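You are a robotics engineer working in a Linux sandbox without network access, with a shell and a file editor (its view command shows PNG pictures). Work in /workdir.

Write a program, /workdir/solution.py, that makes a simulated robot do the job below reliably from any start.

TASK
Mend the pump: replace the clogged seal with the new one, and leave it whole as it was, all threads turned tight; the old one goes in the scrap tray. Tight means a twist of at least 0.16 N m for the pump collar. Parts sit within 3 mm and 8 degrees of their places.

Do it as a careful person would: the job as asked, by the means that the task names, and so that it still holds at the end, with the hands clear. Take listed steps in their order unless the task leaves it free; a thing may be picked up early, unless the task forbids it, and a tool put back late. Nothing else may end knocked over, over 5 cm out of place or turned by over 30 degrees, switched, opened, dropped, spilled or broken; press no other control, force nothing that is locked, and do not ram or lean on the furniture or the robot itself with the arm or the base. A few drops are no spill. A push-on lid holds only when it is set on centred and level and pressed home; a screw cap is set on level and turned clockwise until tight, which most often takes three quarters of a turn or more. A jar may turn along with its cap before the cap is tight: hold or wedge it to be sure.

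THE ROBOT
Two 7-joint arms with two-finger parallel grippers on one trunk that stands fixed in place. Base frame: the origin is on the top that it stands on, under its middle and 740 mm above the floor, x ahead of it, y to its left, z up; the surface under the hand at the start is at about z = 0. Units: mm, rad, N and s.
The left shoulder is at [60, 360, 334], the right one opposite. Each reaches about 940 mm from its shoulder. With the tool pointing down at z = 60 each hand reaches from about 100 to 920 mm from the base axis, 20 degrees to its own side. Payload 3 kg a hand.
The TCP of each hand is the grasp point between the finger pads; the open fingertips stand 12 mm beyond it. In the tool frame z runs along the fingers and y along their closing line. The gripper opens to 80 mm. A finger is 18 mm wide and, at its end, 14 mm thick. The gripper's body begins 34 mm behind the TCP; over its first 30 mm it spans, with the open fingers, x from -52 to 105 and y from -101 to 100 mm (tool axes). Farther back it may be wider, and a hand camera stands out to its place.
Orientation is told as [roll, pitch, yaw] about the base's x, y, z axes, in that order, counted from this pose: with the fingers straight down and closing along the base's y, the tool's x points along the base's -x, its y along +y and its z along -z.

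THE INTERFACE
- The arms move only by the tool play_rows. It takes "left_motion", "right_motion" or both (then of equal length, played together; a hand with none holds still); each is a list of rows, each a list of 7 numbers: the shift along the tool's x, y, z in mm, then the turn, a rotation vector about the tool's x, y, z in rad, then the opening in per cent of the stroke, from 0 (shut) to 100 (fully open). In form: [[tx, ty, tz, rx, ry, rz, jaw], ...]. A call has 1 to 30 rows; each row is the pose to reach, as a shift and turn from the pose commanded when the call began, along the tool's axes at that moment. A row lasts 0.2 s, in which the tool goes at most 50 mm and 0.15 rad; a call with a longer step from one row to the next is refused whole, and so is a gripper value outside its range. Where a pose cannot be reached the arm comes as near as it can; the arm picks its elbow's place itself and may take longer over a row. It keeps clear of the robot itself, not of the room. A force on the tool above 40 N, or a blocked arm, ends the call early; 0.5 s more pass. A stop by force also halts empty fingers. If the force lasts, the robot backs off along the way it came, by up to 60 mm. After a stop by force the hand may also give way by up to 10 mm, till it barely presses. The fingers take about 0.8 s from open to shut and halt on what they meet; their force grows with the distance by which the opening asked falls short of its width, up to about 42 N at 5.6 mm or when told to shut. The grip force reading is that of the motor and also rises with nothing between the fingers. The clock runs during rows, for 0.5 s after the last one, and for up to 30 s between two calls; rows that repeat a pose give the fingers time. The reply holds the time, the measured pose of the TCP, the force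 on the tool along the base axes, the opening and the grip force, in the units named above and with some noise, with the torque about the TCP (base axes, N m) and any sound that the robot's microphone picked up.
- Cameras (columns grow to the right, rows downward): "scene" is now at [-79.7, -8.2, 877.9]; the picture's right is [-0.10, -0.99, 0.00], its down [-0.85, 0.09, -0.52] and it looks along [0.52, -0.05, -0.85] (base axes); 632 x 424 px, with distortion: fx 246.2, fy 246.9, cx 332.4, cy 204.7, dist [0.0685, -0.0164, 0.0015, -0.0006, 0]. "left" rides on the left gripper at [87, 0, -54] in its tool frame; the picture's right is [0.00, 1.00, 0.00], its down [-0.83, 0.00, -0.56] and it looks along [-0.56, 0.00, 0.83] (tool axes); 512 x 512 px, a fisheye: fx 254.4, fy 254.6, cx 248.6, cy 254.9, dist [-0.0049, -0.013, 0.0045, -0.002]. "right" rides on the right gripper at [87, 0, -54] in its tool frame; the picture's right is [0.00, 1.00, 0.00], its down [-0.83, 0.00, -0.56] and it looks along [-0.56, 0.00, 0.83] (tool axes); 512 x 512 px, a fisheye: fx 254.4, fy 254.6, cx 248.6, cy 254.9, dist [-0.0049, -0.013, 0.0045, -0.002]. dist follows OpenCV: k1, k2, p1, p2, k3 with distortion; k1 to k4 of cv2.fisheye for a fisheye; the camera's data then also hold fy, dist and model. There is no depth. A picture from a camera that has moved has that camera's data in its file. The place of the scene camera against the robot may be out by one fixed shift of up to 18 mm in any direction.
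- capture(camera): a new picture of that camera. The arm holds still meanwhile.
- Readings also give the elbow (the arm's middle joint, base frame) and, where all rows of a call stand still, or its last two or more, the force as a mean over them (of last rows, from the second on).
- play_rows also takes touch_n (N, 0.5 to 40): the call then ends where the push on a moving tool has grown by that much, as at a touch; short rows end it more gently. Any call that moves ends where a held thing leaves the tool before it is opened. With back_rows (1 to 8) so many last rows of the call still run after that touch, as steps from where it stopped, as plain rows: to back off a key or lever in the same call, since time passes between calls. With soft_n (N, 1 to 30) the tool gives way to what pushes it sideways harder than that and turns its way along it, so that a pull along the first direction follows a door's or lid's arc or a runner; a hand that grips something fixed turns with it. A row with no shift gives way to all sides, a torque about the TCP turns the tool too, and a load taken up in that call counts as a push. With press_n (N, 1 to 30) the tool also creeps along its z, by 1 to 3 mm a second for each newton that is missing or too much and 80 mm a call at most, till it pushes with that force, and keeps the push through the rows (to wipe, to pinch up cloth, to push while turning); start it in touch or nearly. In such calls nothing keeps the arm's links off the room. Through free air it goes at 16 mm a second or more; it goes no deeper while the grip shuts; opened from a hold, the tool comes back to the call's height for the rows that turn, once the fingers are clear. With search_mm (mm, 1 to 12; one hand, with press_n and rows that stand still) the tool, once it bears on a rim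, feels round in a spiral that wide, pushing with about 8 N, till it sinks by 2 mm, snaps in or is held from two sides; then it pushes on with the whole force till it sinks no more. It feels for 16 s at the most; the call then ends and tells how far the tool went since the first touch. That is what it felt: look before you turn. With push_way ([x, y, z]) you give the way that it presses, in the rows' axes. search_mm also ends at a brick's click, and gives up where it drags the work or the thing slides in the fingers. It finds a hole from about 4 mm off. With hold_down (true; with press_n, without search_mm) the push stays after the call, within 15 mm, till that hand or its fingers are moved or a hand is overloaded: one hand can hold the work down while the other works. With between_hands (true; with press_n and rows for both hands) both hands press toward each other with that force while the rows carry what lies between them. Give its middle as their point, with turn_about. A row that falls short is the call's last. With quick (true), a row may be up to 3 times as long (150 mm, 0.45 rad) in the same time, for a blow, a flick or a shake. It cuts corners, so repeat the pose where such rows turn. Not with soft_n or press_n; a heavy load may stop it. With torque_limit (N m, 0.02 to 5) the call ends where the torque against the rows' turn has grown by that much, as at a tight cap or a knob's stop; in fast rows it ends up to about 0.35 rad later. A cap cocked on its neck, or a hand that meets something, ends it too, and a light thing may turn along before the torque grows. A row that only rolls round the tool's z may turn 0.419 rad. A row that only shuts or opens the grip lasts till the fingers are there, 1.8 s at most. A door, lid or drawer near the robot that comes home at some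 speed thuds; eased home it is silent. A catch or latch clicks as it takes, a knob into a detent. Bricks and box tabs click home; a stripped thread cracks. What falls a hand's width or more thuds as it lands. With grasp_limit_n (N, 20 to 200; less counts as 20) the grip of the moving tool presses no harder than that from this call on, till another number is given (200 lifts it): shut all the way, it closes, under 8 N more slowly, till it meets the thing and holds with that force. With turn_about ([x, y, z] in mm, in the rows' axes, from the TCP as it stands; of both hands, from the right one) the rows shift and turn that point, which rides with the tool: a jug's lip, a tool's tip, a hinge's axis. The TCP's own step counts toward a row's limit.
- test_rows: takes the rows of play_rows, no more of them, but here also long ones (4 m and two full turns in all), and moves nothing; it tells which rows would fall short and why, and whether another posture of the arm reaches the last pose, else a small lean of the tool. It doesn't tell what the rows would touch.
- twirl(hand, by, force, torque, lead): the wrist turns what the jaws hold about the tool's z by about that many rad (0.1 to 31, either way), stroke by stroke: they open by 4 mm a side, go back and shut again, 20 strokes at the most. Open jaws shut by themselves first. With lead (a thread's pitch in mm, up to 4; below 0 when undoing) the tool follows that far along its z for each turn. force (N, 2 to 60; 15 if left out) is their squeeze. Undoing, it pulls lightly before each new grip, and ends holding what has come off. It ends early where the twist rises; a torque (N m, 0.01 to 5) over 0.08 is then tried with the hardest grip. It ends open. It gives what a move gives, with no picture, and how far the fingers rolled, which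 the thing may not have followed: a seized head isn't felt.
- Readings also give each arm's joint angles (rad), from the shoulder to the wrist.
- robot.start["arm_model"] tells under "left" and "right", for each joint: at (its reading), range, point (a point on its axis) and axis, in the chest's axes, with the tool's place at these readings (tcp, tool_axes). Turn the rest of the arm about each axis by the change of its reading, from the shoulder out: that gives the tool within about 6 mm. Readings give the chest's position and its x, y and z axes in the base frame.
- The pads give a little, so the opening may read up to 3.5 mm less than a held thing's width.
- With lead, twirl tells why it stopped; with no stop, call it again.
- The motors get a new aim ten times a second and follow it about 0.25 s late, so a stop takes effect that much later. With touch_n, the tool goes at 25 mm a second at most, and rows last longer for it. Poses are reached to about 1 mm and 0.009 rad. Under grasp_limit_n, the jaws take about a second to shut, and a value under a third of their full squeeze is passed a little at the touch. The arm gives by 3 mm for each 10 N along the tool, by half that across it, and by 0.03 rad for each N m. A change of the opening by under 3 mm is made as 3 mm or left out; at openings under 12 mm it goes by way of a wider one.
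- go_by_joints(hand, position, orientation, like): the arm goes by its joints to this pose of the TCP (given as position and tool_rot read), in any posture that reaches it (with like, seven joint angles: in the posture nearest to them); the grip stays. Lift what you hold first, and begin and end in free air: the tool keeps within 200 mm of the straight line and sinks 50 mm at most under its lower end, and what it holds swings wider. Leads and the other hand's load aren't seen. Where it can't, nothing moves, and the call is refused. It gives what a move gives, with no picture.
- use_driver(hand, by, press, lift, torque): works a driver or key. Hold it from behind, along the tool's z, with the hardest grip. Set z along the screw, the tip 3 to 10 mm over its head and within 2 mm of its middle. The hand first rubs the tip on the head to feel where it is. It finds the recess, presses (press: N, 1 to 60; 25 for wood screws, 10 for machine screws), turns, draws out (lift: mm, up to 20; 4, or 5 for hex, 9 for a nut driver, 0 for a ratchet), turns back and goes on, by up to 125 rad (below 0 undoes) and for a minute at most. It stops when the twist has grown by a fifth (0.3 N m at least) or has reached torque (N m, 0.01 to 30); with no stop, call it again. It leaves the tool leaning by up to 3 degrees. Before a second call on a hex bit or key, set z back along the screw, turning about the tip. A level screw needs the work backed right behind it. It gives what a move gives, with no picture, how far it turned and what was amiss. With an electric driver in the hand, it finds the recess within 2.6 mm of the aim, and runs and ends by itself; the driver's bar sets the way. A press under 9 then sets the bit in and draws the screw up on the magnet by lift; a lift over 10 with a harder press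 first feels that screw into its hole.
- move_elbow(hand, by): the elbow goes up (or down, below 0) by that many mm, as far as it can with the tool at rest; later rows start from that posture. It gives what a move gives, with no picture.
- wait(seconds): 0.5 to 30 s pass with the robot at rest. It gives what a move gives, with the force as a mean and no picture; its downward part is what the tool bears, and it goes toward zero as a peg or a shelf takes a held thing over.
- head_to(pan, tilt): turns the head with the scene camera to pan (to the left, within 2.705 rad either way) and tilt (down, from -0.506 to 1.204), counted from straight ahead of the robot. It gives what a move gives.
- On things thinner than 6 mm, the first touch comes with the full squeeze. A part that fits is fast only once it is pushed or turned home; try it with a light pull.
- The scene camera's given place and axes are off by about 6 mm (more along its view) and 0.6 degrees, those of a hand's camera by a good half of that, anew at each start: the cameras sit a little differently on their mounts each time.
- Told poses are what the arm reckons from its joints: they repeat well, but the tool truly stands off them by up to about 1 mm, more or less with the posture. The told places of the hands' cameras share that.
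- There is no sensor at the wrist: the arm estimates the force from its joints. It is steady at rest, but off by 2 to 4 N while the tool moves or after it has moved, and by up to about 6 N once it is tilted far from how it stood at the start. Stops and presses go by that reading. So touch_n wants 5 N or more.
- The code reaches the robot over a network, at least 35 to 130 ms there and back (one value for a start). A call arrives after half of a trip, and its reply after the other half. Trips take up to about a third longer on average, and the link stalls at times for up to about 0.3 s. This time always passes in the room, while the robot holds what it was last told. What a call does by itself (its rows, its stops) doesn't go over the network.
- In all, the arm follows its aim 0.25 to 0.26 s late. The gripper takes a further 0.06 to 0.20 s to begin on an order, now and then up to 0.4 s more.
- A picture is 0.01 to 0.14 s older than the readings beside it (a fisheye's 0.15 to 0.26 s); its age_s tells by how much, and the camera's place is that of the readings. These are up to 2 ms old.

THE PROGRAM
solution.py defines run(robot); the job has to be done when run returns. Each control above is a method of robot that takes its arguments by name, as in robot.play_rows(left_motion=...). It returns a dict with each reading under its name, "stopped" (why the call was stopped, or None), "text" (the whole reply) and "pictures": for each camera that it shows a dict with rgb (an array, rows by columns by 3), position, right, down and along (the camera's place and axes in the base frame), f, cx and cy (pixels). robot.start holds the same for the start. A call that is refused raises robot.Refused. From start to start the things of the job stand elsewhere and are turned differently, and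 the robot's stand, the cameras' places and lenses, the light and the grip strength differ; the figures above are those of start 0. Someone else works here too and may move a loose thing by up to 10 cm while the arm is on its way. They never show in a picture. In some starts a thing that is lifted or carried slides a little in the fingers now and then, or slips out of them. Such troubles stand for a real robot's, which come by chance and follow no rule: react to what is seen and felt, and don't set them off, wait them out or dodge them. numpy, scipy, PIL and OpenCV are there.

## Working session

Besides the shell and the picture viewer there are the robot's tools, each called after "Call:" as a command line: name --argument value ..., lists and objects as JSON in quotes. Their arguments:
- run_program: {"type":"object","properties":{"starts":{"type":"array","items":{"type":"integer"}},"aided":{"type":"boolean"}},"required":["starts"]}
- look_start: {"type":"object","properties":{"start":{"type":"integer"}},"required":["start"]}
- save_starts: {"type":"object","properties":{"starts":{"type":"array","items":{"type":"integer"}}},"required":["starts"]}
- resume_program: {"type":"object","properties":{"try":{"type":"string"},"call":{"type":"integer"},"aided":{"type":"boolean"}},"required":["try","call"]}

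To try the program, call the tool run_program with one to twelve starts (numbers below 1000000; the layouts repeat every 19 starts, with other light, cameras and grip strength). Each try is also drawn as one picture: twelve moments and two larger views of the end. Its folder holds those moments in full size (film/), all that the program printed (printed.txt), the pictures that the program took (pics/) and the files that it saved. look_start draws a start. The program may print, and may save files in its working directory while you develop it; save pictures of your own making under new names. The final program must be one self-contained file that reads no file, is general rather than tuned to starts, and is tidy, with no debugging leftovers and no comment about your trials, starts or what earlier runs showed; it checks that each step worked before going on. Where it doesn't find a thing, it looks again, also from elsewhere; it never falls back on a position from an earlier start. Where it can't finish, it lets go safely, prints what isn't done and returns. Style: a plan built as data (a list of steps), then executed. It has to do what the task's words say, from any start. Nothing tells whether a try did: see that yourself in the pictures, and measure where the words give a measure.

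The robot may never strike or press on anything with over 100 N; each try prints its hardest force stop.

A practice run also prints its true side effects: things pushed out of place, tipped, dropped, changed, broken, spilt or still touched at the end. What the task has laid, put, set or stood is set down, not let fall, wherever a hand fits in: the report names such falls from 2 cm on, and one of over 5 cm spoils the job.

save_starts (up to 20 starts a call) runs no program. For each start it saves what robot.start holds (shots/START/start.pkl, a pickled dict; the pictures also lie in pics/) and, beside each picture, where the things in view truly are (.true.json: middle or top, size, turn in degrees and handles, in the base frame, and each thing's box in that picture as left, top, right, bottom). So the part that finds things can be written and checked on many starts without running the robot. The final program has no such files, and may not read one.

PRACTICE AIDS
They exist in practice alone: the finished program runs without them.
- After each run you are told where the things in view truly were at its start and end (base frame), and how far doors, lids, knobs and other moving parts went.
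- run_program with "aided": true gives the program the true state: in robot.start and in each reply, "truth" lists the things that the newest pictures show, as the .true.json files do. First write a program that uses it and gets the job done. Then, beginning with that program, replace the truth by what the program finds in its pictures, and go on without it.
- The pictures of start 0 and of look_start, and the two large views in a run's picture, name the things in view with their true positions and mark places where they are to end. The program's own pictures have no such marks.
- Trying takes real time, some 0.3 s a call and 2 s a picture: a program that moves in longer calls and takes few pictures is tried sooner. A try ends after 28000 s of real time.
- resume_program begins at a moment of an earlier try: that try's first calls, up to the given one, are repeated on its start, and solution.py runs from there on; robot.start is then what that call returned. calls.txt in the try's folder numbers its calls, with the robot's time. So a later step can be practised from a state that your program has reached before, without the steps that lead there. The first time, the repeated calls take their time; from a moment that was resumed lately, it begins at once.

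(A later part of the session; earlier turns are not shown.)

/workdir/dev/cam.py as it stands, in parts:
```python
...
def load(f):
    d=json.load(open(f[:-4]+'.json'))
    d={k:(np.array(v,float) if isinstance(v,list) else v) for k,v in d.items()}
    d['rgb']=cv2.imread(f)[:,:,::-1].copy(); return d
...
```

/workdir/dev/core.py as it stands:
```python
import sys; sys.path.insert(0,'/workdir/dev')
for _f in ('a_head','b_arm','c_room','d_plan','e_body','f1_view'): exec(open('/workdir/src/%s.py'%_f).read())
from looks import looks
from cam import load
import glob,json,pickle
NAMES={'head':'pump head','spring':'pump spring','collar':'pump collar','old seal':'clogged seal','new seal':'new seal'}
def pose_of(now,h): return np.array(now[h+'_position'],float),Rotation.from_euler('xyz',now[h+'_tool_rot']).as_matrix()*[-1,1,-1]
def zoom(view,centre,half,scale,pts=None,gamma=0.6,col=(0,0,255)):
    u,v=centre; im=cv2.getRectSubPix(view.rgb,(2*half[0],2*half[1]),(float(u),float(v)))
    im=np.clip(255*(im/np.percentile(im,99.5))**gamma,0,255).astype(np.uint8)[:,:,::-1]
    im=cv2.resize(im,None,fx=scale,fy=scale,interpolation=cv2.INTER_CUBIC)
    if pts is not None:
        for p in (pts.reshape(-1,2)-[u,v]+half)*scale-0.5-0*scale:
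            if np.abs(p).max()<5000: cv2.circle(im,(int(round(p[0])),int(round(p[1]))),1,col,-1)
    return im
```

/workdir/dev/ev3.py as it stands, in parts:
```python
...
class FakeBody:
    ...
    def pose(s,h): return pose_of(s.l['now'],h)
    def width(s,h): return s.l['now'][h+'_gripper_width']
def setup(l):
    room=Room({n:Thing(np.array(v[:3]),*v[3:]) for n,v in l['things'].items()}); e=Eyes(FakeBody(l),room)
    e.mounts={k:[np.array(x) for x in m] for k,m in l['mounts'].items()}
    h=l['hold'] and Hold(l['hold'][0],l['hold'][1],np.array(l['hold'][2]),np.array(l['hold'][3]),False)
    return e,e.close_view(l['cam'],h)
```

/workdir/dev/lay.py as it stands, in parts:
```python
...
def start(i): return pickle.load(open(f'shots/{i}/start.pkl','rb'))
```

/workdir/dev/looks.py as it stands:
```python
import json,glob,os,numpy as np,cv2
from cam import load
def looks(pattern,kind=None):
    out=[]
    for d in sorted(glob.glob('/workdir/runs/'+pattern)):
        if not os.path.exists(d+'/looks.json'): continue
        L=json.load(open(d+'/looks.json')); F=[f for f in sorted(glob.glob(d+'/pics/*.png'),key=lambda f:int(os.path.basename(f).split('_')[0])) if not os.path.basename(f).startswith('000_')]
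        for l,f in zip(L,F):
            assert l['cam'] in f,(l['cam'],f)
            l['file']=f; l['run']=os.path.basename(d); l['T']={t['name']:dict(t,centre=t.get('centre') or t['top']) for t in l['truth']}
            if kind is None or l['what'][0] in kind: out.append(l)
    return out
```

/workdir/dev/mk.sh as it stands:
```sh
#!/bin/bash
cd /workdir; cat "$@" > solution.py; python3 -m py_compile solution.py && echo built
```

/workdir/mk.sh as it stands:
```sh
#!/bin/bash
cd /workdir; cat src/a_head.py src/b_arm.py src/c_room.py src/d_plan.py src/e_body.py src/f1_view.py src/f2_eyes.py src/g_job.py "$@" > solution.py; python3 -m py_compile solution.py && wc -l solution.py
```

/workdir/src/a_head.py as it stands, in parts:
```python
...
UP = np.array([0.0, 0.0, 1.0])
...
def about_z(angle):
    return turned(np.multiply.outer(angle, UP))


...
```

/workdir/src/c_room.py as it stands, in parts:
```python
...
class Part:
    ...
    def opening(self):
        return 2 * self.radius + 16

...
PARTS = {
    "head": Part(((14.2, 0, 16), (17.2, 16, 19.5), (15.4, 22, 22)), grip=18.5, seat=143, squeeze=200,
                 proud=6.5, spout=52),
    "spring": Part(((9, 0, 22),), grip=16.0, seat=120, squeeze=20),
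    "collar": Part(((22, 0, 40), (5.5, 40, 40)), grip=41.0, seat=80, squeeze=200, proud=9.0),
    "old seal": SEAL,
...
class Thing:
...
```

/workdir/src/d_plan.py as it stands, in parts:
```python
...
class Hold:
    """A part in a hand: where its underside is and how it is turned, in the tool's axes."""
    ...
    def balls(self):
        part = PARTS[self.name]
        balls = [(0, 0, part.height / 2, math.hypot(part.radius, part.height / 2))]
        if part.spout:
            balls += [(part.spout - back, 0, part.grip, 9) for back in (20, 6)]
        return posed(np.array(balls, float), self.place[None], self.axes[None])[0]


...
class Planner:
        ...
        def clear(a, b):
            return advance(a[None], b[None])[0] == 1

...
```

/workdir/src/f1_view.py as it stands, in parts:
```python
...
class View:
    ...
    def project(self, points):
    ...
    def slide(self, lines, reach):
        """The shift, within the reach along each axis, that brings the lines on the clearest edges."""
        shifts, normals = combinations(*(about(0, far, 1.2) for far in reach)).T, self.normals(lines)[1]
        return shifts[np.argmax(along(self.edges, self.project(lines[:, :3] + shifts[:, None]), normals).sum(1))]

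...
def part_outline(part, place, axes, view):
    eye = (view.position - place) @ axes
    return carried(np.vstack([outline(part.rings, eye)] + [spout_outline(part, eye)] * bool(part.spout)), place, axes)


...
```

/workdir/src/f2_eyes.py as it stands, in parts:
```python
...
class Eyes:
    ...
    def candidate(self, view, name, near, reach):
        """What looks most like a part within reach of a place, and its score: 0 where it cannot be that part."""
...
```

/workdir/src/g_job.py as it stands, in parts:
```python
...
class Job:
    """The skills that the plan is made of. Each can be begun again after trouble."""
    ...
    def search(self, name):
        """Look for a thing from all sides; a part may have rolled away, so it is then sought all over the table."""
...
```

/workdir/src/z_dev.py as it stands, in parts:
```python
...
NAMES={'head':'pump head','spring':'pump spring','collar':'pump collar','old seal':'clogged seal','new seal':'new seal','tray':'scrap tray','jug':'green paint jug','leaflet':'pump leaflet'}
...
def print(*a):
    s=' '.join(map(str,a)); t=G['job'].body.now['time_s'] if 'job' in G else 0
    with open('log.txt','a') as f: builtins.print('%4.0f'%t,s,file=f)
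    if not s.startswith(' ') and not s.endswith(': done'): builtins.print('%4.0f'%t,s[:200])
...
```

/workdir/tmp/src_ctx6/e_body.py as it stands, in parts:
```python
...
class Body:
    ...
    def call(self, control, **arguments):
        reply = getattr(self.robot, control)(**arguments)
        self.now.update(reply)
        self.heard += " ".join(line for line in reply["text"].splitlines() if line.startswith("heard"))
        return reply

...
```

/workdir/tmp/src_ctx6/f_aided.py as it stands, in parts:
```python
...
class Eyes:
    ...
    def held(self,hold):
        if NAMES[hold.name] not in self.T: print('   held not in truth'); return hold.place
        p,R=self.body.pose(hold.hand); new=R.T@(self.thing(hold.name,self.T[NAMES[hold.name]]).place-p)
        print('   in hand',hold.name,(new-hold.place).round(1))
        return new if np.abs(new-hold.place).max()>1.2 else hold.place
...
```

```bash
cd /workdir && grep -h -B3 "pressed" runs/02[5-8]*/log.txt runs/030*/log.txt | grep -v "^--" | grep -v "snap" | cut -c1-170 | head -150
```

```text
 506    see #43 left jug True [169.7 -49.7   0. ] shift [-0.3  0.3  0. ] err [-0.3  0.3  0. ]  [0.71] held err [-0.5 -0.5  0.2] yaw 0.8
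 510    lower left to 168.4: -0.5 [1.5, 1.1, 2.0]
 519    pressed True [170.5 -50.8 142.4]
 524    see #42 right jug True [170.6  99.3   0. ] shift [ 1.1 -1.   0. ] err [ 0.6 -0.7  0. ]  [0.65] held err [ 0.1  0.5 -0. ] yaw 0.1
 528    lower right to 168.0: +0.1 [-1.0, 0.3, 1.2]
 540    pressed True [170.3 100.3 142.8]
 517    see #44 right jug True [120.2 100.3   0. ] shift [0.2 0.3 0. ] err [0.2 0.3 0. ]  [0.69] held err [-0.8 -0.2 -1.1] yaw -0.5
 520    lower right to 168.4: -0.7 [-1.6, 0.0, 5.1]
 528    pressed True [120.  101.1 142.6]
 543    see #44 left jug True [168.9 -50.3   0. ] shift [-0.7 -0.7  0. ] err [-1.1 -0.3  0. ]  [0.5] held err [0.8 0.4 0.3] yaw 0.8
 547    lower left to 167.8: +0.0 [0.8, 0.2, -0.3]
 558    pressed True [168.8 -51.3 143. ]
 483    see #42 right jug True [119.2  99.2   0. ] shift [-0.8 -0.3  0. ] err [-0.8 -0.8  0. ]  [0.78] held err [ 0.4 -0.1  0.1] yaw -0.9
 486    lower right to 167.7: -0.6 [-1.6, 0.6, 5.4]
 496    pressed True [119.7 100.3 142.5]
 528    see #42 right jug True [170.1  50.    0. ] shift [-0.1  0.2  0. ] err [0.1 0.  0. ]  [0.71] held err [-0.5 -0.   0.5] yaw -0.9
 532    lower right to 167.7: -0.4 [1.1, -0.1, 0.3]
 542    pressed True [170.5  51.  142.8]
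 513    see #43 right jug True [169.3 149.2   0. ] shift [-0.6 -0.7  0. ] err [-0.7 -0.8  0. ]  [0.78] held err [-0.   0.2 -0.2] yaw -0.5
 516    lower right to 167.9: -0.3 [-0.2, -0.2, 5.7]
 527    pressed True [169.9 151.  142.7]
 467    see #42 right jug True [119.9  99.9   0. ] shift [-0.5 -0.1  0. ] err [-0.1 -0.1  0. ]  [0.77] held err [ 0.7  0.9 -0.2] yaw -0.4
 470    lower right to 167.6: -0.1 [1.1, 0.6, 4.8]
 479    pressed True [119.9 101.6 142.6]
 537    see #43 right jug True [170.   99.8   0. ] shift [ 0.7 -0.4  0. ] err [ 0.  -0.2  0. ]  [0.59] held err [-0.3  0.8  0.1] yaw 0.0
 540    lower right to 167.8: -0.6 [-1.2, -1.0, 6.3]
 549    pressed True [170.5 100.6 143.5]
 505    see #42 right jug True [170.1 150.1   0. ] shift [-0.4  0.5  0. ] err [0.1 0.1 0. ]  [0.46] held err [ 0.9 -0.   0.6] yaw 0.2
 509    lower right to 167.5: +0.1 [0.8, -0.9, -2.1]
 521    pressed True [170.6 151.5 142.6]
 517    see #42 right jug True [120.  100.6   0. ] shift [-0.2  0.6  0. ] err [-0.   0.6  0. ]  [0.39] held err [1.7 0.1 0.9] yaw -3.0 TILT 1
 521    lower right to 168.5: -0.1 [1.2, -1.7, 3.7]
 530    pressed True [120.3 101.4 144. ]
 509    see #44 right jug True [170.4 149.9   0. ] shift [0.1 0.1 0. ] err [ 0.4 -0.1  0. ]  [0.73] held err [0.3 0.4 0.4] yaw -0.4
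 512    lower right to 167.5: -0.2 [1.8, -0.5, 7.0]
 520    pressed True [171.4 151.3 143.8]
 504    see #42 right jug True [120.4 100.4   0. ] shift [-0.1  0.6  0. ] err [0.4 0.4 0. ]  [0.62] held err [ 0.  -0.6 -0.3] yaw 0.1
 507    lower right to 168.0: -0.4 [2.7, -0.8, 0.9]
 518    pressed True [120.1 101.2 142.2]
 537    see #45 right jug True [169.5  50.1   0. ] shift [-0.6  0.9  0. ] err [-0.5  0.1  0. ]  [0.68] held err [ 0.7 -0.5 -0.1] yaw 0.6
 540    lower right to 167.5: -0.7 [0.9, -2.4, 3.6]
 548    pressed True [170.2  51.3 143.3]
 481    see #43 right jug True [169.9  98.9   0. ] shift [-0.2 -0.4  0. ] err [-0.1 -1.1  0. ]  [0.6] held err [0.9 0.  0.6] yaw -0.3
 485    lower right to 168.2: +0.0 [-2.0, 0.8, 1.8]
 496    pressed True [169.9  99.7 142.9]
 570    see #42 right jug True [170.2 149.8   0. ] shift [-0.4  0.1  0. ] err [ 0.2 -0.2  0. ]  [0.72] held err [ 0.1 -0.1  0.3] yaw -0.2
 574    lower right to 167.9: -0.1 [-0.3, 0.3, -0.7]
 585    pressed True [170.9 149.9 142.5]
 625    see #44 right jug True [ 70.4 149.7   0. ] shift [ 0.2 -0.1  0. ] err [ 0.4 -0.3  0. ]  [0.71] held err [-0.5 -0.8 -0.4] yaw -0.4
 629    lower right to 168.1: -0.2 [-2.8, -2.5, 1.5]
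 638    pressed True [ 70.  150.  143.1]
 509    see #44 right jug True [170.6 150.2   0. ] shift [1.  0.3 0. ] err [0.6 0.2 0. ]  [0.79] held err [-0.8 -0.4  0.2] yaw 0.4
 512    lower right to 167.2: -0.2 [-0.7, 1.7, 0.7]
 523    pressed True [170.7 151.2 143. ]
 631    see #43 right jug True [120.3 200.    0. ] shift [-0.   0.6  0. ] err [ 0.3 -0.   0. ]  [0.62] held err [-0.5  0.3  0.4] yaw -0.8
 634    lower right to 167.8: -0.5 [1.2, -0.2, 1.4]
 645    pressed True [120.4 201.3 142.6]
 493    see #43 right jug True [169.7  49.2   0. ] shift [-0.6 -0.6  0. ] err [-0.3 -0.8  0. ]  [0.61] held err [-0.4 -0.4 -0.3] yaw -0.9
 496    lower right to 168.0: -0.4 [-0.3, -0.2, 2.7]
 506    pressed True [170.3  49.7 143.2]
 594    see #44 right jug True [120.4 100.7   0. ] shift [0.1 0.5 0. ] err [0.4 0.7 0. ]  [0.67] held err [0.5 0.2 0.5] yaw 0.3
 598    lower right to 168.2: -0.2 [0.6, -1.1, 4.4]
 606    pressed True [120.2 101.6 143.6]
 507    see #43 left jug True [169.7 -49.8   0. ] shift [-0.4 -0.2  0. ] err [-0.3  0.2  0. ]  [0.78] held err [ 0.3 -0.4  0. ] yaw 0.1
 511    lower left to 168.0: -0.2 [-0.1, -1.2, 8.2]
 520    pressed True [170.  -51.1 142.3]
 501    see #46 right jug True [120.   99.8   0. ] shift [-0.4 -0.1  0. ] err [-0.  -0.2  0. ]  [0.65] held err [0.4 0.3 1.1] yaw 1.0 TILT 1
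 504    lower right to 168.8: +0.0 [-1.1, 2.2, 7.8]
 514    pressed True [120.  100.7 142.8]
 537    see #42 right jug True [170.7  49.7   0. ] shift [-0.2 -0.2  0. ] err [ 0.7 -0.3  0. ]  [0.71] held err [-0.6  1.   1. ] yaw 4.6 TILT 1
 541    lower right to 167.5: -0.3 [-0.5, 1.0, 5.3]
 551    pressed True [171.3  50.7 142.3]
 514    see #43 right jug True [170.3 150.2   0. ] shift [0.6 0.4 0. ] err [0.3 0.2 0. ]  [0.73] held err [-0.8  0.6  0.8] yaw -5.4 TILT 1
 518    lower right to 168.1: +0.4 [0.0, 1.8, 1.4]
 529    pressed True [170.1 151.4 143.6]
 482    see #42 right jug True [119.6  99.9   0. ] shift [-0.5  0.2  0. ] err [-0.4 -0.1  0. ]  [0.69] held err [-1.2 -0.5 -0.4] yaw 0.8
 486    lower right to 168.0: -0.2 [1.3, 0.3, 5.6]
 497    pressed True [119.8 101.3 142.3]
 497    see #42 right jug True [170.5 100.1   0. ] shift [ 0.5 -0.4  0. ] err [0.5 0.1 0. ]  [0.8] held err [-0.5  0.1  0.2] yaw -1.3
 501    lower right to 168.4: -0.3 [0.4, 0.4, 1.6]
 511    pressed True [170.2 100.4 143.2]
 518    see #42 right jug True [170.9 150.9   0. ] shift [0.4 0.2 0. ] err [0.9 0.9 0. ]  [0.77] held err [-0.1  0.  -0.5] yaw 0.1
 522    lower right to 167.9: +0.0 [1.1, -0.9, 3.4]
 531    pressed True [170.2 151.8 142.3]
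 522    see #42 right jug True [119.6  99.5   0. ] shift [ 0.  -0.1  0. ] err [-0.4 -0.5  0. ]  [0.75] held err [0.5 0.7 0.5] yaw -0.4
 525    lower right to 168.1: -0.1 [-1.7, -1.0, 0.7]
 536    pressed True [119.8 101.1 142.6]
 504    see #44 right jug True [169.6 149.3   0. ] shift [-1.1 -0.3  0. ] err [-0.4 -0.7  0. ]  [0.78] held err [0.8 0.3 0. ] yaw -0.3
 508    lower right to 168.4: +0.0 [-2.6, 2.7, 3.9]
 520    pressed True [169.9 150.4 142.7]
 505    see #42 right jug True [119.9 100.1   0. ] shift [0.3 0.1 0. ] err [-0.1  0.1  0. ]  [0.74] held err [-0.4 -0.4  0.6] yaw 0.3
 509    lower right to 168.1: -0.4 [-1.9, 1.4, -0.8]
 518    pressed True [120.4 100.9 142.9]
 547    see #44 left jug True [171.   49.7   0. ] shift [1.5 0.3 0. ] err [ 1.  -0.3  0. ]  [0.47] held err [ 2.  -1.2  1. ] yaw 4.1 TILT 1
 551    lower left to 168.6: -0.2 [-1.0, 0.9, 2.3]
 562    pressed True [171.7  49.  142.5]
 515    see #43 right jug True [169.6  99.2   0. ] shift [-0.4 -0.1  0. ] err [-0.4 -0.8  0. ]  [0.74] held err [0.5 0.4 0.2] yaw -1.0
 519    lower right to 168.3: -0.2 [0.4, -1.0, 1.8]
 531    pressed True [169.5  99.9 142.5]
 583    see #42 right jug True [170.3 149.8   0. ] shift [-0.3 -0.4  0. ] err [ 0.3 -0.2  0. ]  [0.62] held err [ 1.4 -0.5 -0.5] yaw -0.0
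 587    lower right to 168.0: -0.1 [-0.1, 0.2, 1.4]
 598    pressed True [171.7 150.5 142.9]
 601    see #42 right jug True [ 70.1 149.9   0. ] shift [-0.3  0.3  0. ] err [ 0.1 -0.1  0. ]  [0.69] held err [0.8 0.5 0.4] yaw 0.5
 605    lower right to 167.9: -0.3 [-0.4, -1.6, 6.4]
 614    pressed True [ 70.8 151.  142.8]
 670    see #42 right jug True [119.3 200.6   0. ] shift [0.  0.4 0. ] err [-0.7  0.6  0. ]  [0.64] held err [-0.9  1.  -0.2] yaw -2.0
 674    lower right to 167.6: -0.7 [-0.3, 0.3, 3.4]
 683    pressed True [119.3 201.4 142.1]
 428   station right [171.6 100.6 161.8] [33.  0. -0.]
 438    see #40 right jug True [170.5 101.2   0. ] shift [-1.   0.8  0. ] err [0.5 1.2 0. ]  [0.75] held err [-1.1 -0.1  5.2] yaw 0.2 TILT 5
 443    lower right to 168.3: +4.2 [0.3, 0.7, 1.8]
 460    pressed False [172.8 103.6 146.6]
 465    lower right to 168.3: -2.1 [2.3, 0.9, 0.5]
 481    pressed False [175.5 105.5 143.7]
 487    lower right to 168.3: +5.4 [-0.2, 0.8, 1.6]
 500    pressed False [168.9 102.1 154.3]
 506    lower right to 168.3: +4.8 [-0.4, 0.5, 1.3]
 521    pressed False [169.3 104.9 152.8]
 526    lower right to 168.3: +5.3 [0.0, 1.5, 0.8]
 539    pressed False [172.2 101.3 154.2]
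 431    see #40 right jug True [170.6 150.4   0. ] shift [0.1 0.9 0. ] err [0.6 0.4 0. ]  [0.73] held err [0.5 0.8 0.6] yaw -0.3
 434    lower right to 168.5: +0.1 [-1.4, -0.1, 6.6]
 444    pressed True [171.2 151.  142.7]
 446    see #40 right jug True [169.5 150.5   0. ] shift [-0.9  0.4  0. ] err [-0.5  0.5  0. ]  [0.58] held err [-1.2  0.7  0. ] yaw -1.3
 450    lower right to 168.2: -0.3 [-3.0, 2.5, 4.6]
 460    pressed True [169.4 151.8 142.6]
 438    see #40 right jug True [120.8  99.8   0. ] shift [1.5 0.  0. ] err [ 0.8 -0.2  0. ]  [0.71] held err [ 0.5 -0.3  0.1] yaw -1.2
 441    lower right to 168.2: -0.2 [-2.4, 1.1, 4.6]
 450    pressed True [120.6 100.9 142.3]
 457    see #42 right jug True [170.2  99.3   0. ] shift [-0.6 -0.6  0. ] err [ 0.2 -0.7  0. ]  [0.61] held err [ 0.5 -0.3  0.2] yaw -1.0
 460    lower right to 168.7: -0.2 [0.6, 0.0, 6.7]
 470    pressed True [170.6 100.2 142.3]
 500    see #40 right jug True [169.7 150.4   0. ] shift [-0.7  1.   0. ] err [-0.3  1.4  0. ]  [0.65] held err [-0.1  1.4  0.3] yaw -0.2
 503    lower right to 168.1: -0.0 [-0.2, -2.3, 0.0]
 512    pressed True [170.1 150.6 144.1]
 526    see #44 right jug True [ 70.2 149.7   0. ] shift [ 0.1 -0.5  0. ] err [ 0.2 -0.3  0. ]  [0.58] held err [-0.1  0.7 -0.4] yaw -0.6
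 529    lower right to 167.2: -0.3 [-0.8, -0.3, 5.8]
 537    pressed True [ 70.7 150.4 143.6]
 494    see #45 right jug True [169.4 149.1   0. ] shift [-0.4  0.3  0. ] err [-0.6 -0.9  0. ]  [0.81] held err [-0.8 -0.7  0.7] yaw -0.7
 497    lower right to 168.1: -0.3 [-0.4, -0.8, 6.3]
 506    pressed True [169.8 150.4 143.8]
```

```bash
cd /workdir && grep -l "left the tool" runs/*/log.txt runs/*/printed.txt 2>/dev/null | sed 's/\/[a-z]*.txt//' | sort -u; grep -H "slipped out" runs/*/printed.txt | cut -c1-150; ls runs | wc -l; ls dev tmp | head -120
```

```text
runs/026_start116
runs/026_start200
runs/026_start208
runs/027_start220
runs/028_start227
runs/028_start233
runs/029_start301
runs/030_start309
runs/026_start116/printed.txt: 145 set the spring aside: the spring slipped out of the fingers
runs/026_start200/printed.txt: 157 set the spring aside: the spring slipped out of the fingers
runs/026_start208/printed.txt: 142 set the spring aside: the spring slipped out of the fingers
runs/027_start220/printed.txt: 444 put the spring back: the spring slipped out of the fingers
runs/028_start227/printed.txt: 134 set the spring aside: the spring slipped out of the fingers
runs/028_start233/printed.txt: 557 put the spring back: the spring slipped out of the fingers
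99
dev:
cam.py
core.py
e1.py
e10.py
e11.py
e12.py
e2.py
e3.py
e4.py
e5.py
e6.py
e7.py
e8.py
e9.py
ev.py
ev2.py
ev3.py
k2.py
kin.py
lay.py
lib0.py
looks.py
mk.sh

tmp:
P.npy
R.pkl
T.npy
T6.npy
a1.py
a10.py
a11.py
a2.py
a3.py
a4.py
a5.py
a6.py
a7.py
a8.py
a9.py
b1.py
b2.py
b3.py
b4.py
b5.py
c1.py
c10.py
c11.py
c12.py
c13.py
c14.py
c15.py
c16.py
c17.py
c18.py
c2.py
c3.py
c4.py
c5.py
c6.py
c7.py
c8.py
c8.txt
c9.py
e1.py
e2.py
e3.py
e4.py
e5.py
e6.py
ed1.py
ed2.py
h1.py
h2.py
hm.py
jump.py
k1.py
k2.py
leaf.npy
m1.png
m2.png
m3.png
mont.py
o1.txt
o2.txt
off.py
ov.py
p1.py
p2.py
p3.py
probe.npz
r5.py
res.npy
s1.py
s2.py
solution_aided_020.py
solution_aided_023.py
springs.pkl
src_ctx4
src_ctx5
src_ctx6
sub.py
t1.py
t10.py
t2.py
t3.py
t4.py
t5.py
t6.py
t7.py
t8.py
t9.py
v1.py
v2.py
v3.py
v4.py
viz.py
w1.py
z1.py
```

```bash
cd /workdir && for d in runs/02[5-9]* runs/030*; do grep -H "held err" $d/log.txt | python3 -c "
import sys,re
for l in sys.stdin:
    m=re.search(r'held err \[(.*?)\](.*)',l); v=[float(x) for x in m.group(1).split()]
    if abs(v[2])>1.4 or 'TILT' in m.group(2) or max(map(abs,v[:2]))>2.2: print(l.split(':')[0][5:17],l.split(':')[1][:40],v,m.group(2))
"; done
```

```text
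026_start116  481    see #43 right jug True [169.5  9 [-0.2, -0.2, 3.1]  TILT 90
026_start116  538    see #49 right jug True [170.1  9 [0.2, 0.0, 4.0]  TILT 90
026_start116  592    see #55 right jug True [169.6  9 [0.1, -1.6, 3.2]  TILT 90
026_start116  647    see #61 right jug True [169.4  9 [-2.5, -0.1, 2.4]  TILT 90
026_start200  379    see #32 left jug True [170.2 -51 [-0.7, 0.7, 1.9] 
026_start200  507    see #39 left jug True [169.3 -49 [0.5, -0.6, 3.1] 
026_start206  312    see #25 left jug True [170.3 149 [-0.4, -1.7, 3.5]  TILT 5
026_start207  356    see #30 right jug True [119.4 10 [-0.3, 1.1, 2.9] 
026_start207  517    see #42 right jug True [120.  10 [1.7, 0.1, 0.9]  yaw -3.0 TILT 1
027_start216  510    see #37 right jug True [119.7 10 [-0.6, 1.3, 14.3] 
027_start216  556    see #40 right jug True [119.8  9 [-0.8, 1.1, 12.9] 
027_start216  608    see #43 right jug True [120.2  9 [-1.3, 0.6, 12.5] 
027_start216  663    see #46 right jug True [119.7  9 [-0.6, 0.1, 14.8]  TILT 3
027_start216  714    see #49 right jug True [119.8  9 [-0.4, 0.5, 13.2] 
027_start216  759    see #52 right jug True [119.7  9 [-0.1, 0.4, 12.8] 
027_start220  501    see #46 right jug True [120.   9 [0.4, 0.3, 1.1]  yaw 1.0 TILT 1
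027_start221  288    see #21 left tray True [ 230.4 - [0.0, -0.2, 2.6] 
027_start221  537    see #42 right jug True [170.7  4 [-0.6, 1.0, 1.0]  yaw 4.6 TILT 1
027_start222  478    see #38 right jug True [169.9 14 [-0.8, -0.0, 0.3]  TILT 1
027_start222  514    see #43 right jug True [170.3 15 [-0.8, 0.6, 0.8]  yaw -5.4 TILT 1
028_start229  547    see #44 left jug True [171.   49 [2.0, -1.2, 1.0]  yaw 4.1 TILT 1
028_start230  283    see #21 right tray True [ 203.7  [0.4, -0.2, 0.2]  TILT 1
028_start233  435    see #33 right jug True [171.3 15 [0.8, 0.0, 2.2] 
029_start300  300    see #31 left jug True [170.5  99 [1.0, -2.0, 5.4]  TILT 3
029_start300  401    see #42 left jug True [170.6  99 [0.2, 0.0, -0.9]  TILT 180
029_start302  216    see #20 right jug True [120.9  9 [0.7, -0.4, -0.8]  TILT 1
029_start302  317    see #29 left jug True [119.9  99 [0.4, -0.1, 2.6] 
029_start303  262    see #27 right jug True [170.6 14 [0.2, -0.6, -0.8]  TILT 1
029_start303  361    see #36 left jug True [170.3 150 [0.1, -1.2, 1.1]  TILT 1
029_start304  270    see #27 right jug True [121.4  9 [-0.1, -0.7, -2.6] 
029_start304  412    see #42 right jug True [120.2  9 [-0.1, -0.6, 3.6]  TILT 1
029_start304  506    see #51 left jug True [119.1  99 [0.2, 0.2, 3.2]  TILT 1
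029_start305  233    see #21 left jug True [169.8  49 [-0.8, -1.0, 1.5]  TILT 1
029_start305  342    see #32 right jug True [170.2  5 [-0.2, -0.5, 0.8]  TILT 180
029_start305  433    see #41 right jug True [169.6  5 [-0.4, -0.6, 1.7]  TILT 179
030_start300  201    see #17 right jug True [170.8 10 [0.9, -0.1, -0.7]  TILT 1
030_start300  292    see #26 left jug True [170.8 100 [0.3, -1.8, 3.7] 
030_start300  388    see #35 left jug True [170.8 100 [1.6, 0.4, -0.7]  TILT 1
030_start300  438    see #40 right jug True [170.5 10 [-1.1, -0.1, 5.2]  yaw 0.2 TILT 5
030_start301  190    see #17 left jug True [171.1 149 [0.7, -0.5, -0.4]  TILT 180
030_start301  288    see #26 left jug True [171.1 149 [0.3, 0.2, -4.2]  TILT 179
030_start301  385    see #35 left jug True [170.5 149 [1.4, -2.4, 2.2]  TILT 178
030_start303  200    see #17 left jug True [169.8 149 [-0.2, -1.0, 0.6]  TILT 1
030_start303  302    see #26 left jug True [169.7 149 [1.4, -0.6, 1.3]  TILT 1
030_start303  406    see #35 left jug True [170.6 150 [0.8, -1.2, -0.7]  TILT 179
030_start304  209    see #17 left jug True [119.2  99 [0.3, 0.4, 0.1]  TILT 1
030_start304  308    see #26 left jug True [119.1  99 [0.5, -0.7, -0.0]  TILT 1
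030_start307  226    see #17 left jug True [170.2 148 [-0.5, -0.6, -1.6] 
030_start307  332    see #26 left jug True [170.  149 [-0.5, -0.2, -2.8]  TILT 1
030_start307  451    see #35 right jug True [170.5 14 [1.1, 0.0, -2.7] 
030_start308  246    see #21 left jug True [ 69.9 150 [-0.2, 0.0, -1.2]  TILT 1
030_start309  203    see #17 left jug True [169.1 148 [0.1, -1.8, -0.5]  TILT 3
030_start309  348    see #31 left jug True [169.8 149 [-0.1, -1.5, -1.7]  TILT 179
030_start309  449    see #40 left jug True [169.4 148 [-0.4, -1.5, -1.4]  TILT 179
```

```bash
cd /workdir && ls shots | head -50 | tr '\n' ' '; grep -c capture runs/030_start300/calls.txt; grep -n capture runs/030_start300/calls.txt | awk '{print NR, $0}' | sed -n '36,44p'
cat > src/z_res.py <<'EOF'

def restore(robot, TRY, N):
    """state of look N (1-based) of a try"""
    import pickle
    L=json.load(open('/workdir/runs/%s/looks.json'%TRY))[N-1]
    print('start keys',[k for k in robot.start if not k.startswith(('left_','right_'))])
    if 'arm_model' not in robot.start:
        s=pickle.load(open('/workdir/shots/0/start.pkl','rb'))
        for k in ('arm_model','chest position'): robot.start.setdefault(k,s[k])
    job=Job(robot); job.things.clear(); job.lost=set()
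    for n,t in L['things'].items(): job.things[n]=Thing(np.array(t[:3]),t[3],t[4])
    job.eyes.mounts={k:tuple(np.array(x) for x in m) for k,m in L['mounts'].items()}
    if L['hold']:
        n,h,p,a=L['hold']; job.hold=Hold(n,h,np.array(p),np.array(a),False); job.body.load[h]=job.hold.balls(); job.body.opening[h]=0
    return job
def tr(job,name,cam='scene'):
    r=job.body.call('capture',camera=cam)
    for t in r['truth']:
        if t['name']==NAMES[name]: return {k:v for k,v in t.items() if k not in ('name','box','size')}
EOF
cat > src/z_t1.py <<'EOF'
def run(robot):
    job=restore(robot,'030_start300',40); b=job.body; h='right'
    print(' ',b.pose(h)[0],tr(job,'head',h))
    for i in range(11):
        b.slide(h,-2*UP,pace=1,stay=2)
        print(' ',i,b.pose(h)[0],b.now[h+'_wrist_force'],b.now[h+'_wrist_torque'],b.width(h),tr(job,'head',h))
EOF
./mk.sh src/z_dev.py src/z_res.py src/z_t1.py
```

```text
0 1 10 11 12 13 14 15 16 17 18 19 2 20 21 22 23 24 25 26 27 28 29 3 30 31 32 33 34 35 36 37 38 4 5 6 7 8 9 60
36 248:248 396.9 s capture
37 254:254 406.8 s capture
38 263:263 419.1 s capture
39 269:269 428.1 s capture
40 275:275 437.8 s capture
41 348:348 542.8 s capture
42 356:356 555.2 s capture
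43 358:358 558.0 s capture
44 363:363 566.7 s capture
1876 solution.py
```

Call:
resume_program --try "030_start300" --call 278 --aided true

```text
start 300: the program ran to its end; ended at 460 s after 23 calls; force stops 0; side effects: mend head is still touched; picture: runs/031_start300/film.png
truly, at the start (base frame, mm): new seal middle [246.0, -9.0, 8.0], turned -35.0 degrees; pump collar middle [170.0, 100.0, 100.0], turned -90.0 degrees; pump head middle [152.0, 100.0, 154.0], turned -90.0 degrees; scrap tray top [200.0, -220.0, 4.0], turned -90.0 degrees; pump leaflet middle [463.0, -10.0, 133.0], turned -77.0 degrees
truly, at the end (base frame, mm): pump plunger middle [169.0, 100.0, 104.0], turned -87.0 degrees; new seal middle [246.0, -9.0, 8.0], turned -35.0 degrees; pump spring middle [169.0, 100.0, 131.0], turned -152.0 degrees; pump collar middle [170.0, 100.0, 100.0], turned -90.0 degrees; pump head middle [154.0, 103.0, 163.0], turned -89.0 degrees; scrap tray top [200.0, -220.0, 4.0], turned -90.0 degrees; green paint jug middle [170.0, 100.0, 46.0], turned -90.0 degrees; pump leaflet middle [463.0, -10.0, 133.0], turned -77.0 degrees; scrap tray middle [200.0, -220.0, 13.0], turned -90.0 degrees
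   0 start keys ['stopped', 'text', 'time_s', "right joints allow a turn about the tool's z of", 'chest position', 'chest axes', 'head pan, tilt', 'stopped in row 5 (right hand)', 'truth', 'pictures', 'arm
```

```bash
cd /workdir && cut -c1-330 runs/031_start300/log.txt
```

```text
   0 start keys ['stopped', 'text', 'time_s', "right joints allow a turn about the tool's z of", 'chest position', 'chest axes', 'head pan, tilt', 'stopped in row 5 (right hand)', 'truth', 'pictures', 'arm_model']
 443   [170.5 101.4 172.7] {'centre': [154.0, 102.0, 162.0], 'yaw': -91.0, 'tilt': 4, 'foot_top_z': [148.0, 176.0]}
 444   0 [170.4 101.8 172.6] [1.1, 0.6, 4.3] [-0.13, 0.15, -0.04] 32.6 {'centre': [154.0, 102.0, 162.0], 'yaw': -91.0, 'tilt': 5, 'foot_top_z': [148.0, 176.0]}
 446   1 [170.7 101.6 172.5] [0.6, 0.8, 8.2] [-0.1, 0.12, 0.03] 32.6 {'centre': [154.0, 102.0, 162.0], 'yaw': -91.0, 'tilt': 5, 'foot_top_z': [148.0, 176.0]}
 447   2 [170.6 102.5 172.3] [0.4, -0.3, 13.2] [-0.06, 0.06, -0.07] 32.6 {'centre': [154.0, 103.0, 162.0], 'yaw': -91.0, 'tilt': 5, 'foot_top_z': [148.0, 176.0]}
 449   3 [171.  102.8 172.2] [0.0, -0.7, 17.8] [-0.24, 0.14, -0.08] 32.6 {'centre': [154.0, 103.0, 162.0], 'yaw': -91.0, 'tilt': 5, 'foot_top_z': [148.0, 176.0]}
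 450   4 [170.9 103.  172.2] [0.2, -2.1, 23.4] [-0.21, 0.17, -0.06] 32.6 {'centre': [154.0, 103.0, 162.0], 'yaw': -91.0, 'tilt': 4, 'foot_top_z': [148.0, 176.0]}
 452   5 [171.4 103.6 171.6] [0.5, -1.0, 26.8] [-0.37, 0.11, 0.04] 32.6 {'centre': [154.0, 104.0, 162.0], 'yaw': -91.0, 'tilt': 1, 'foot_top_z': [150.0, 174.0]}
 454   6 [171.8 103.8 170.2] [2.4, 0.8, 26.5] [-0.34, 0.13, 0.09] 32.6 {'centre': [154.0, 103.0, 164.0], 'yaw': -90.0, 'tilt': 7, 'foot_top_z': [148.0, 179.0]}
 455   7 [173.  104.3 168.7] [6.4, 2.3, 26.8] [-0.43, 0.13, 0.09] 32.6 {'centre': [155.0, 103.0, 164.0], 'yaw': -90.0, 'tilt': 14, 'foot_top_z': [144.0, 184.0]}
 457   8 [172.6 104.  165.7] [2.8, 0.4, 25.6] [-0.12, -0.06, 0.17] 32.6 {'centre': [154.0, 103.0, 163.0], 'yaw': -89.0, 'tilt': 20, 'foot_top_z': [140.0, 186.0]}
 458   9 [172.6 104.4 165.5] [2.5, -1.2, 29.4] [-0.1, 0.03, 0.15] 32.6 {'centre': [154.0, 103.0, 163.0], 'yaw': -89.0, 'tilt': 20, 'foot_top_z': [140.0, 186.0]}
 460   10 [172.5 104.4 165.5] [4.2, -1.3, 33.6] [-0.11, 0.01, 0.16] 32.6 {'centre': [154.0, 103.0, 163.0], 'yaw': -89.0, 'tilt': 20, 'foot_top_z': [140.0, 186.0]}
```

```bash
cd /workdir && cat runs/02[5-9]*/log.txt runs/030*/log.txt | grep " see #" | python3 -c "
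import sys,re,collections
import numpy as np
T=collections.defaultdict(list);F=collections.defaultdict(list)
for l in sys.stdin:
    m=re.search(r'see #\d+ \w+ ([a-z ]+?) (True|False) \[(.*?)\].*?\[([-\d., ]+)\] *(held.*)?$',l)
    if not m: continue
    n=m.group(1); onp=bool(re.search(r'shift \[.*?\] err \[.*?\] +(yaw [-\d.]+ )?\[[\d.]+\]',l)) and n!='x'
    sc=[float(x) for x in m.group(4).split(',')]
    e=re.search(r'\] err \[(.*?)\]',l); e=np.array([float(x) for x in e.group(1).split()]) if e else None
    pos=np.array([float(x) for x in m.group(3).split()])
    pump = abs(pos[0]-round((pos[0]-20)/50)*50-20)<2.5 and abs(pos[1]-round(pos[1]/50)*50)<2.5
    if pump or n=='jug': n='PUMP'
    if m.group(2)=='True' and (e is None or np.linalg.norm(e[:2])<5): T[n].append(max(sc))
    else: F[n].append((m.group(2),max(sc)))
for n in T: print(n,len(T[n]),np.sort(T[n])[:14],np.median(T[n]),'\n    F',sorted(F[n],key=lambda x:-x[1])[:12])
"
```

```text
PUMP 718 [0.3  0.32 0.34 0.35 0.35 0.35 0.36 0.36 0.36 0.36 0.36 0.37 0.38 0.38] 0.6 
    F [('False', 0.2)]
head 102 [0.33 0.4  0.4  0.41 0.43 0.43 0.44 0.45 0.45 0.45 0.45 0.46 0.47 0.47] 0.57 
    F [('True', 0.39), ('False', 0.29), ('False', 0.28), ('False', 0.28), ('False', 0.27), ('False', 0.27), ('False', 0.26), ('False', 0.26), ('False', 0.26), ('False', 0.24), ('False', 0.24), ('False', 0.24)]
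spring 207 [0.41 0.42 0.44 0.44 0.45 0.46 0.46 0.46 0.47 0.47 0.47 0.47 0.48 0.48] 0.65 
    F [('False', 0.42), ('False', 0.42), ('False', 0.4), ('False', 0.4), ('False', 0.4), ('False', 0.38), ('False', 0.38), ('False', 0.37), ('False', 0.35), ('False', 0.34), ('False', 0.28), ('False', 0.24)]
collar 77 [0.65 0.66 0.67 0.68 0.69 0.69 0.7  0.7  0.71 0.71 0.71 0.72 0.72 0.72] 0.82 
    F []
tray 37 [0.68 0.68 0.7  0.7  0.7  0.71 0.71 0.72 0.73 0.73 0.73 0.73 0.75 0.75] 0.75 
    F [('True', 0.72), ('True', 0.71)]
new seal 51 [0.73 0.73 0.74 0.75 0.75 0.76 0.77 0.77 0.77 0.77 0.78 0.8  0.8  0.81] 0.89 
    F []
```

```bash
cd /workdir && cat dev/ev3.py; grep -H " see #.* head True" runs/02[5-9]*/log.txt runs/030*/log.txt | grep -E "\[0\.(3|4[0-5])[0-9]?(,|\])" | cut -c1-200
```

```text
exec(open('/workdir/dev/core.py').read()); exec(open('/workdir/src/f2_eyes.py').read())
np.set_printoptions(suppress=True,linewidth=200,precision=2)
import time
class FakeBody:
    def __init__(s,l): s.l=l
    def picture(s,c): return load(s.l['file'])
    def pose(s,h): return pose_of(s.l['now'],h)
    def width(s,h): return s.l['now'][h+'_gripper_width']
def setup(l):
    room=Room({n:Thing(np.array(v[:3]),*v[3:]) for n,v in l['things'].items()}); e=Eyes(FakeBody(l),room)
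    e.mounts={k:[np.array(x) for x in m] for k,m in l['mounts'].items()}
    h=l['hold'] and Hold(l['hold'][0],l['hold'][1],np.array(l['hold'][2]),np.array(l['hold'][3]),False)
    return e,e.close_view(l['cam'],h)
runs/025_start110/log.txt:  64    see #7 right head True [169.9  99.6   0. ] shift [-0.2 -0.2  0. ] err [-0.1 -0.4  0. ] yaw 179.8 [0.41] 
runs/026_start200/log.txt:  70    see #7 left head True [169.8 -50.    0. ] shift [ 0.3 -0.7  0. ] err [-0.2 -0.   0. ] yaw 180.0 [0.44] 
runs/026_start200/log.txt: 524    see #42 left head True [286.  104.2   0. ] shift [ 0.5 -0.4  0. ] err [-0.5 -0.1  0. ] yaw 0.6 yaw 123.6 [0.45, 0.45, 0.3, 0.27] 
runs/026_start200/log.txt: 562    see #45 left head True [169.  -49.8   0. ] shift [0.2 0.6 0. ] err [-1.   0.2  0. ] yaw 179.4 [0.39] 
runs/026_start205/log.txt:  69    see #7 right head True [169.6  99.4   0. ] shift [ 0.6 -0.2  0. ] err [-0.4 -0.6  0. ] yaw 179.1 [0.38] 
runs/026_start206/log.txt:  74    see #7 right head True [170.7 149.9   0. ] shift [ 1.  -0.2  0. ] err [ 0.7 -0.1  0. ] yaw 179.0 [0.41] 
runs/026_start206/log.txt: 525    see #43 right head True [170.9 149.5   0. ] shift [ 0.8 -0.7  0. ] err [ 0.9 -0.5  0. ] yaw 178.4 [0.35] 
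runs/026_start207/log.txt:  69    see #7 right head True [120.7 100.3   0. ] shift [0.2 0.1 0. ] err [0.7 0.3 0. ] yaw 179.9 [0.36] 
runs/026_start207/log.txt: 534    see #43 right head True [121.3  99.7   0. ] shift [ 1.4 -0.9  0. ] err [ 1.3 -0.3  0. ] yaw -178.0 [0.42] 
runs/026_start210/log.txt:  62    see #7 right head True [170.3  49.8   0. ] shift [0.5 0.5 0. ] err [ 0.3 -0.2  0. ] yaw 179.3 [0.45] 
runs/026_start210/log.txt: 114    see #9 right head True [ 389.4 -255.1    0. ] shift [-0.5  0.   0. ] err [ 0.1 -0.3  0. ] yaw -0.1 yaw -60.1 [0.41, 0.41, 0.18, 0.16] 
runs/026_start210/log.txt: 552    see #46 right head True [170.2  49.6   0. ] shift [ 0.7 -0.4  0. ] err [ 0.2 -0.4  0. ] yaw 178.2 [0.36] 
runs/027_start211/log.txt:  63    see #7 right head True [170.7  99.4   0. ] shift [1.  0.1 0. ] err [ 0.7 -0.6  0. ] yaw 179.6 [0.39] 
runs/027_start211/log.txt: 500    see #44 right head True [169.8  99.4   0. ] shift [-0.1  0.5  0. ] err [-0.2 -0.6  0. ] yaw 179.0 [0.39] 
runs/027_start214/log.txt:  68    see #7 right head True [169.6 149.8   0. ] shift [-0.3 -0.2  0. ] err [-0.4 -0.2  0. ] yaw 180.1 [0.44] 
runs/027_start215/log.txt:  70    see #7 right head True [120.3 199.7   0. ] shift [ 0.5 -0.4  0. ] err [ 0.3 -0.3  0. ] yaw 180.1 [0.38] 
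runs/027_start217/log.txt: 112    see #9 right head True [240.5 224.8   0. ] shift [ 0.7 -1.2  0. ] err [ 0.3 -0.4  0. ] yaw -0.8 yaw 149.2 [0.45, 0.45, 0.39, 0.23] 
runs/027_start217/log.txt: 509    see #44 right head True [170.6  49.8   0. ] shift [0.9 0.6 0. ] err [ 0.6 -0.2  0. ] yaw 179.9 [0.41] 
runs/027_start218/log.txt: 573    see #42 right head True [ 405.9 -239.7    0. ] shift [-0.9  0.4  0. ] err [-0.   0.1  0. ] yaw 1.0 yaw 134.0 [0.33, 0.33, 0.23, 0.21] 
runs/027_start220/log.txt:  68    see #7 right head True [120.8 100.2   0. ] shift [ 0.3 -0.4  0. ] err [0.8 0.2 0. ] yaw 180.1 [0.42] 
runs/027_start222/log.txt:  66    see #7 right head True [170.  149.9   0. ] shift [ 0.3 -0.6  0. ] err [-0.  -0.1  0. ] yaw 179.5 [0.43] 
runs/028_start223/log.txt: 103    see #9 right head True [225.3 255.4   0. ] shift [-0.4 -0.4  0. ] err [-0.2  0.4  0. ] yaw 0.1 yaw 160.1 [0.45, 0.45, 0.24, 0.23] 
runs/028_start225/log.txt:  70    see #7 right head True [170.5 149.7   0. ] shift [ 0.9 -0.4  0. ] err [ 0.5 -0.3  0. ] yaw 179.1 [0.35] 
runs/028_start225/log.txt: 535    see #43 right head True [169.9 150.1   0. ] shift [-1.  -0.8  0. ] err [-0.1  0.1  0. ] yaw 179.1 [0.45] 
runs/028_start227/log.txt:  68    see #7 right head True [170.6 149.4   0. ] shift [ 0.5 -0.4  0. ] err [ 0.6 -0.6  0. ] yaw 179.3 [0.45] 
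runs/028_start229/log.txt:  61    see #7 left head True [171.2  48.6   0. ] shift [ 1.7 -0.7  0. ] err [ 1.2 -1.4  0. ] yaw 180.3 [0.41] 
runs/028_start229/log.txt: 566    see #45 left head True [170.9  49.2   0. ] shift [-0.1 -0.5  0. ] err [ 0.9 -0.8  0. ] yaw -184.5 [0.42] 
runs/028_start231/log.txt: 602    see #43 right head True [170.4 149.6   0. ] shift [ 0.1 -0.2  0. ] err [ 0.4 -0.4  0. ] yaw -179.4 [0.44] 
runs/028_start232/log.txt: 618    see #43 right head True [ 70.3 149.7   0. ] shift [ 0.2 -0.3  0. ] err [ 0.3 -0.3  0. ] yaw 179.7 [0.38] 
runs/029_start302/log.txt:  63    see #7 right head True [120. 100.   0.] shift [-0.5 -0.1  0. ] err [-0. -0.  0.] yaw 180.3 [0.36] 
runs/029_start302/log.txt: 109    see #9 right head True [225.9 -29.8   0. ] shift [0.8 0.2 0. ] err [1.4 0.2 0. ] yaw -0.2 yaw -160.2 [0.44, 0.44, 0.26, 0.25] 
runs/029_start302/log.txt: 444    see #41 right head True [225.8 -30.1   0. ] shift [-0.1 -0.3  0. ] err [ 1.3 -0.   0. ] yaw -0.2 yaw -160.2 [0.43, 0.43, 0.25, 0.25] 
runs/029_start302/log.txt: 477    see #44 right head True [119.8  99.3   0. ] shift [ 0.8 -0.9  0. ] err [-0.2 -0.7  0. ] yaw -180.6 [0.39] 
runs/029_start303/log.txt:  66    see #7 right head True [170.7 150.3   0. ] shift [ 0.5 -0.6  0. ] err [0.7 0.3 0. ] yaw 179.6 [0.45] 
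runs/029_start304/log.txt: 529    see #54 right head True [226.  -88.8   0. ] shift [0.4 1.6 0. ] err [1.  0.8 0. ] yaw 0.5 yaw 51.5 [0.45, 0.45, 0.24, 0.23] 
runs/030_start306/log.txt:  63    see #7 right head True [170.8  99.5   0. ] shift [0.3 0.1 0. ] err [ 0.8 -0.5  0. ] yaw 179.7 [0.45] 
runs/030_start309/log.txt:  65    see #7 right head True [169.1 149.4   0. ] shift [-0.4 -0.   0. ] err [-0.9 -0.6  0. ] yaw 180.3 [0.44] 
runs/030_start309/log.txt: 109    see #9 right head True [271.  315.5   0. ] shift [ 0.3 -0.4  0. ] err [-0.2 -0.2  0. ] yaw 1.0 yaw -170.0 [0.43, 0.43, 0.21, 0.15] 
```

```bash
cd /workdir && export OMP_NUM_THREADS=1 && grep -n "def zoom" -A14 dev/core.py; grep -n "def looks" -A14 dev/core.py; cat > tmp/i1.py <<'EOF'
exec(open('/workdir/dev/ev3.py').read())
S=[('027_start218',42),('026_start210',9),('029_start302',41),('030_start309',9),('028_start223',9),('026_start200',42),('027_start217',9),('029_start304',54)]
tiles=[]
for t,n in S:
    l=[x for x in looks(t)][n-1]
    e,v=setup(l); f,s=e.candidate(v,'head',e.room.things['head'],12)
    p=v.project(f.place+10*UP); x,y=int(p[0]),int(p[1])
    im=np.pad(v.rgb,((80,80),(80,80),(0,0)))[y:y+160,x:x+160].astype(np.uint8); im=cv2.resize(im,None,fx=2.4,fy=2.4,interpolation=cv2.INTER_CUBIC)
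    im2=im.copy()
    for q in v.project(part_outline(PARTS['head'],f.place,about_z(f.yaw),v)[:,:3]): cv2.circle(im2,(int((q[0]-x+80.5)*2.4),int((q[1]-y+80.5)*2.4)),1,(255,0,0),-1)
    tiles.append(np.vstack([im,im2])); print(t,s)
M=np.vstack([np.hstack(tiles[:4]),np.hstack(tiles[4:])]); cv2.imwrite('tmp/m1.png',M[...,::-1])
EOF
python3 tmp/i1.py
```

```text
8:def zoom(view,centre,half,scale,pts=None,gamma=0.6,col=(0,0,255)):
9-    u,v=centre; im=cv2.getRectSubPix(view.rgb,(2*half[0],2*half[1]),(float(u),float(v)))
10-    im=np.clip(255*(im/np.percentile(im,99.5))**gamma,0,255).astype(np.uint8)[:,:,::-1]
11-    im=cv2.resize(im,None,fx=scale,fy=scale,interpolation=cv2.INTER_CUBIC)
12-    if pts is not None:
13-        for p in (pts.reshape(-1,2)-[u,v]+half)*scale-0.5-0*scale:
14-            if np.abs(p).max()<5000: cv2.circle(im,(int(round(p[0])),int(round(p[1]))),1,col,-1)
15-    return im
027_start218 0.3336848727224955
026_start210 0.41193761149952013
029_start302 0.4258860591731542
030_start309 0.4305198739719231
028_start223 0.44868428183114156
026_start200 0.45154079036787187
027_start217 0.45026204586422
029_start304 0.45223519962299713
```

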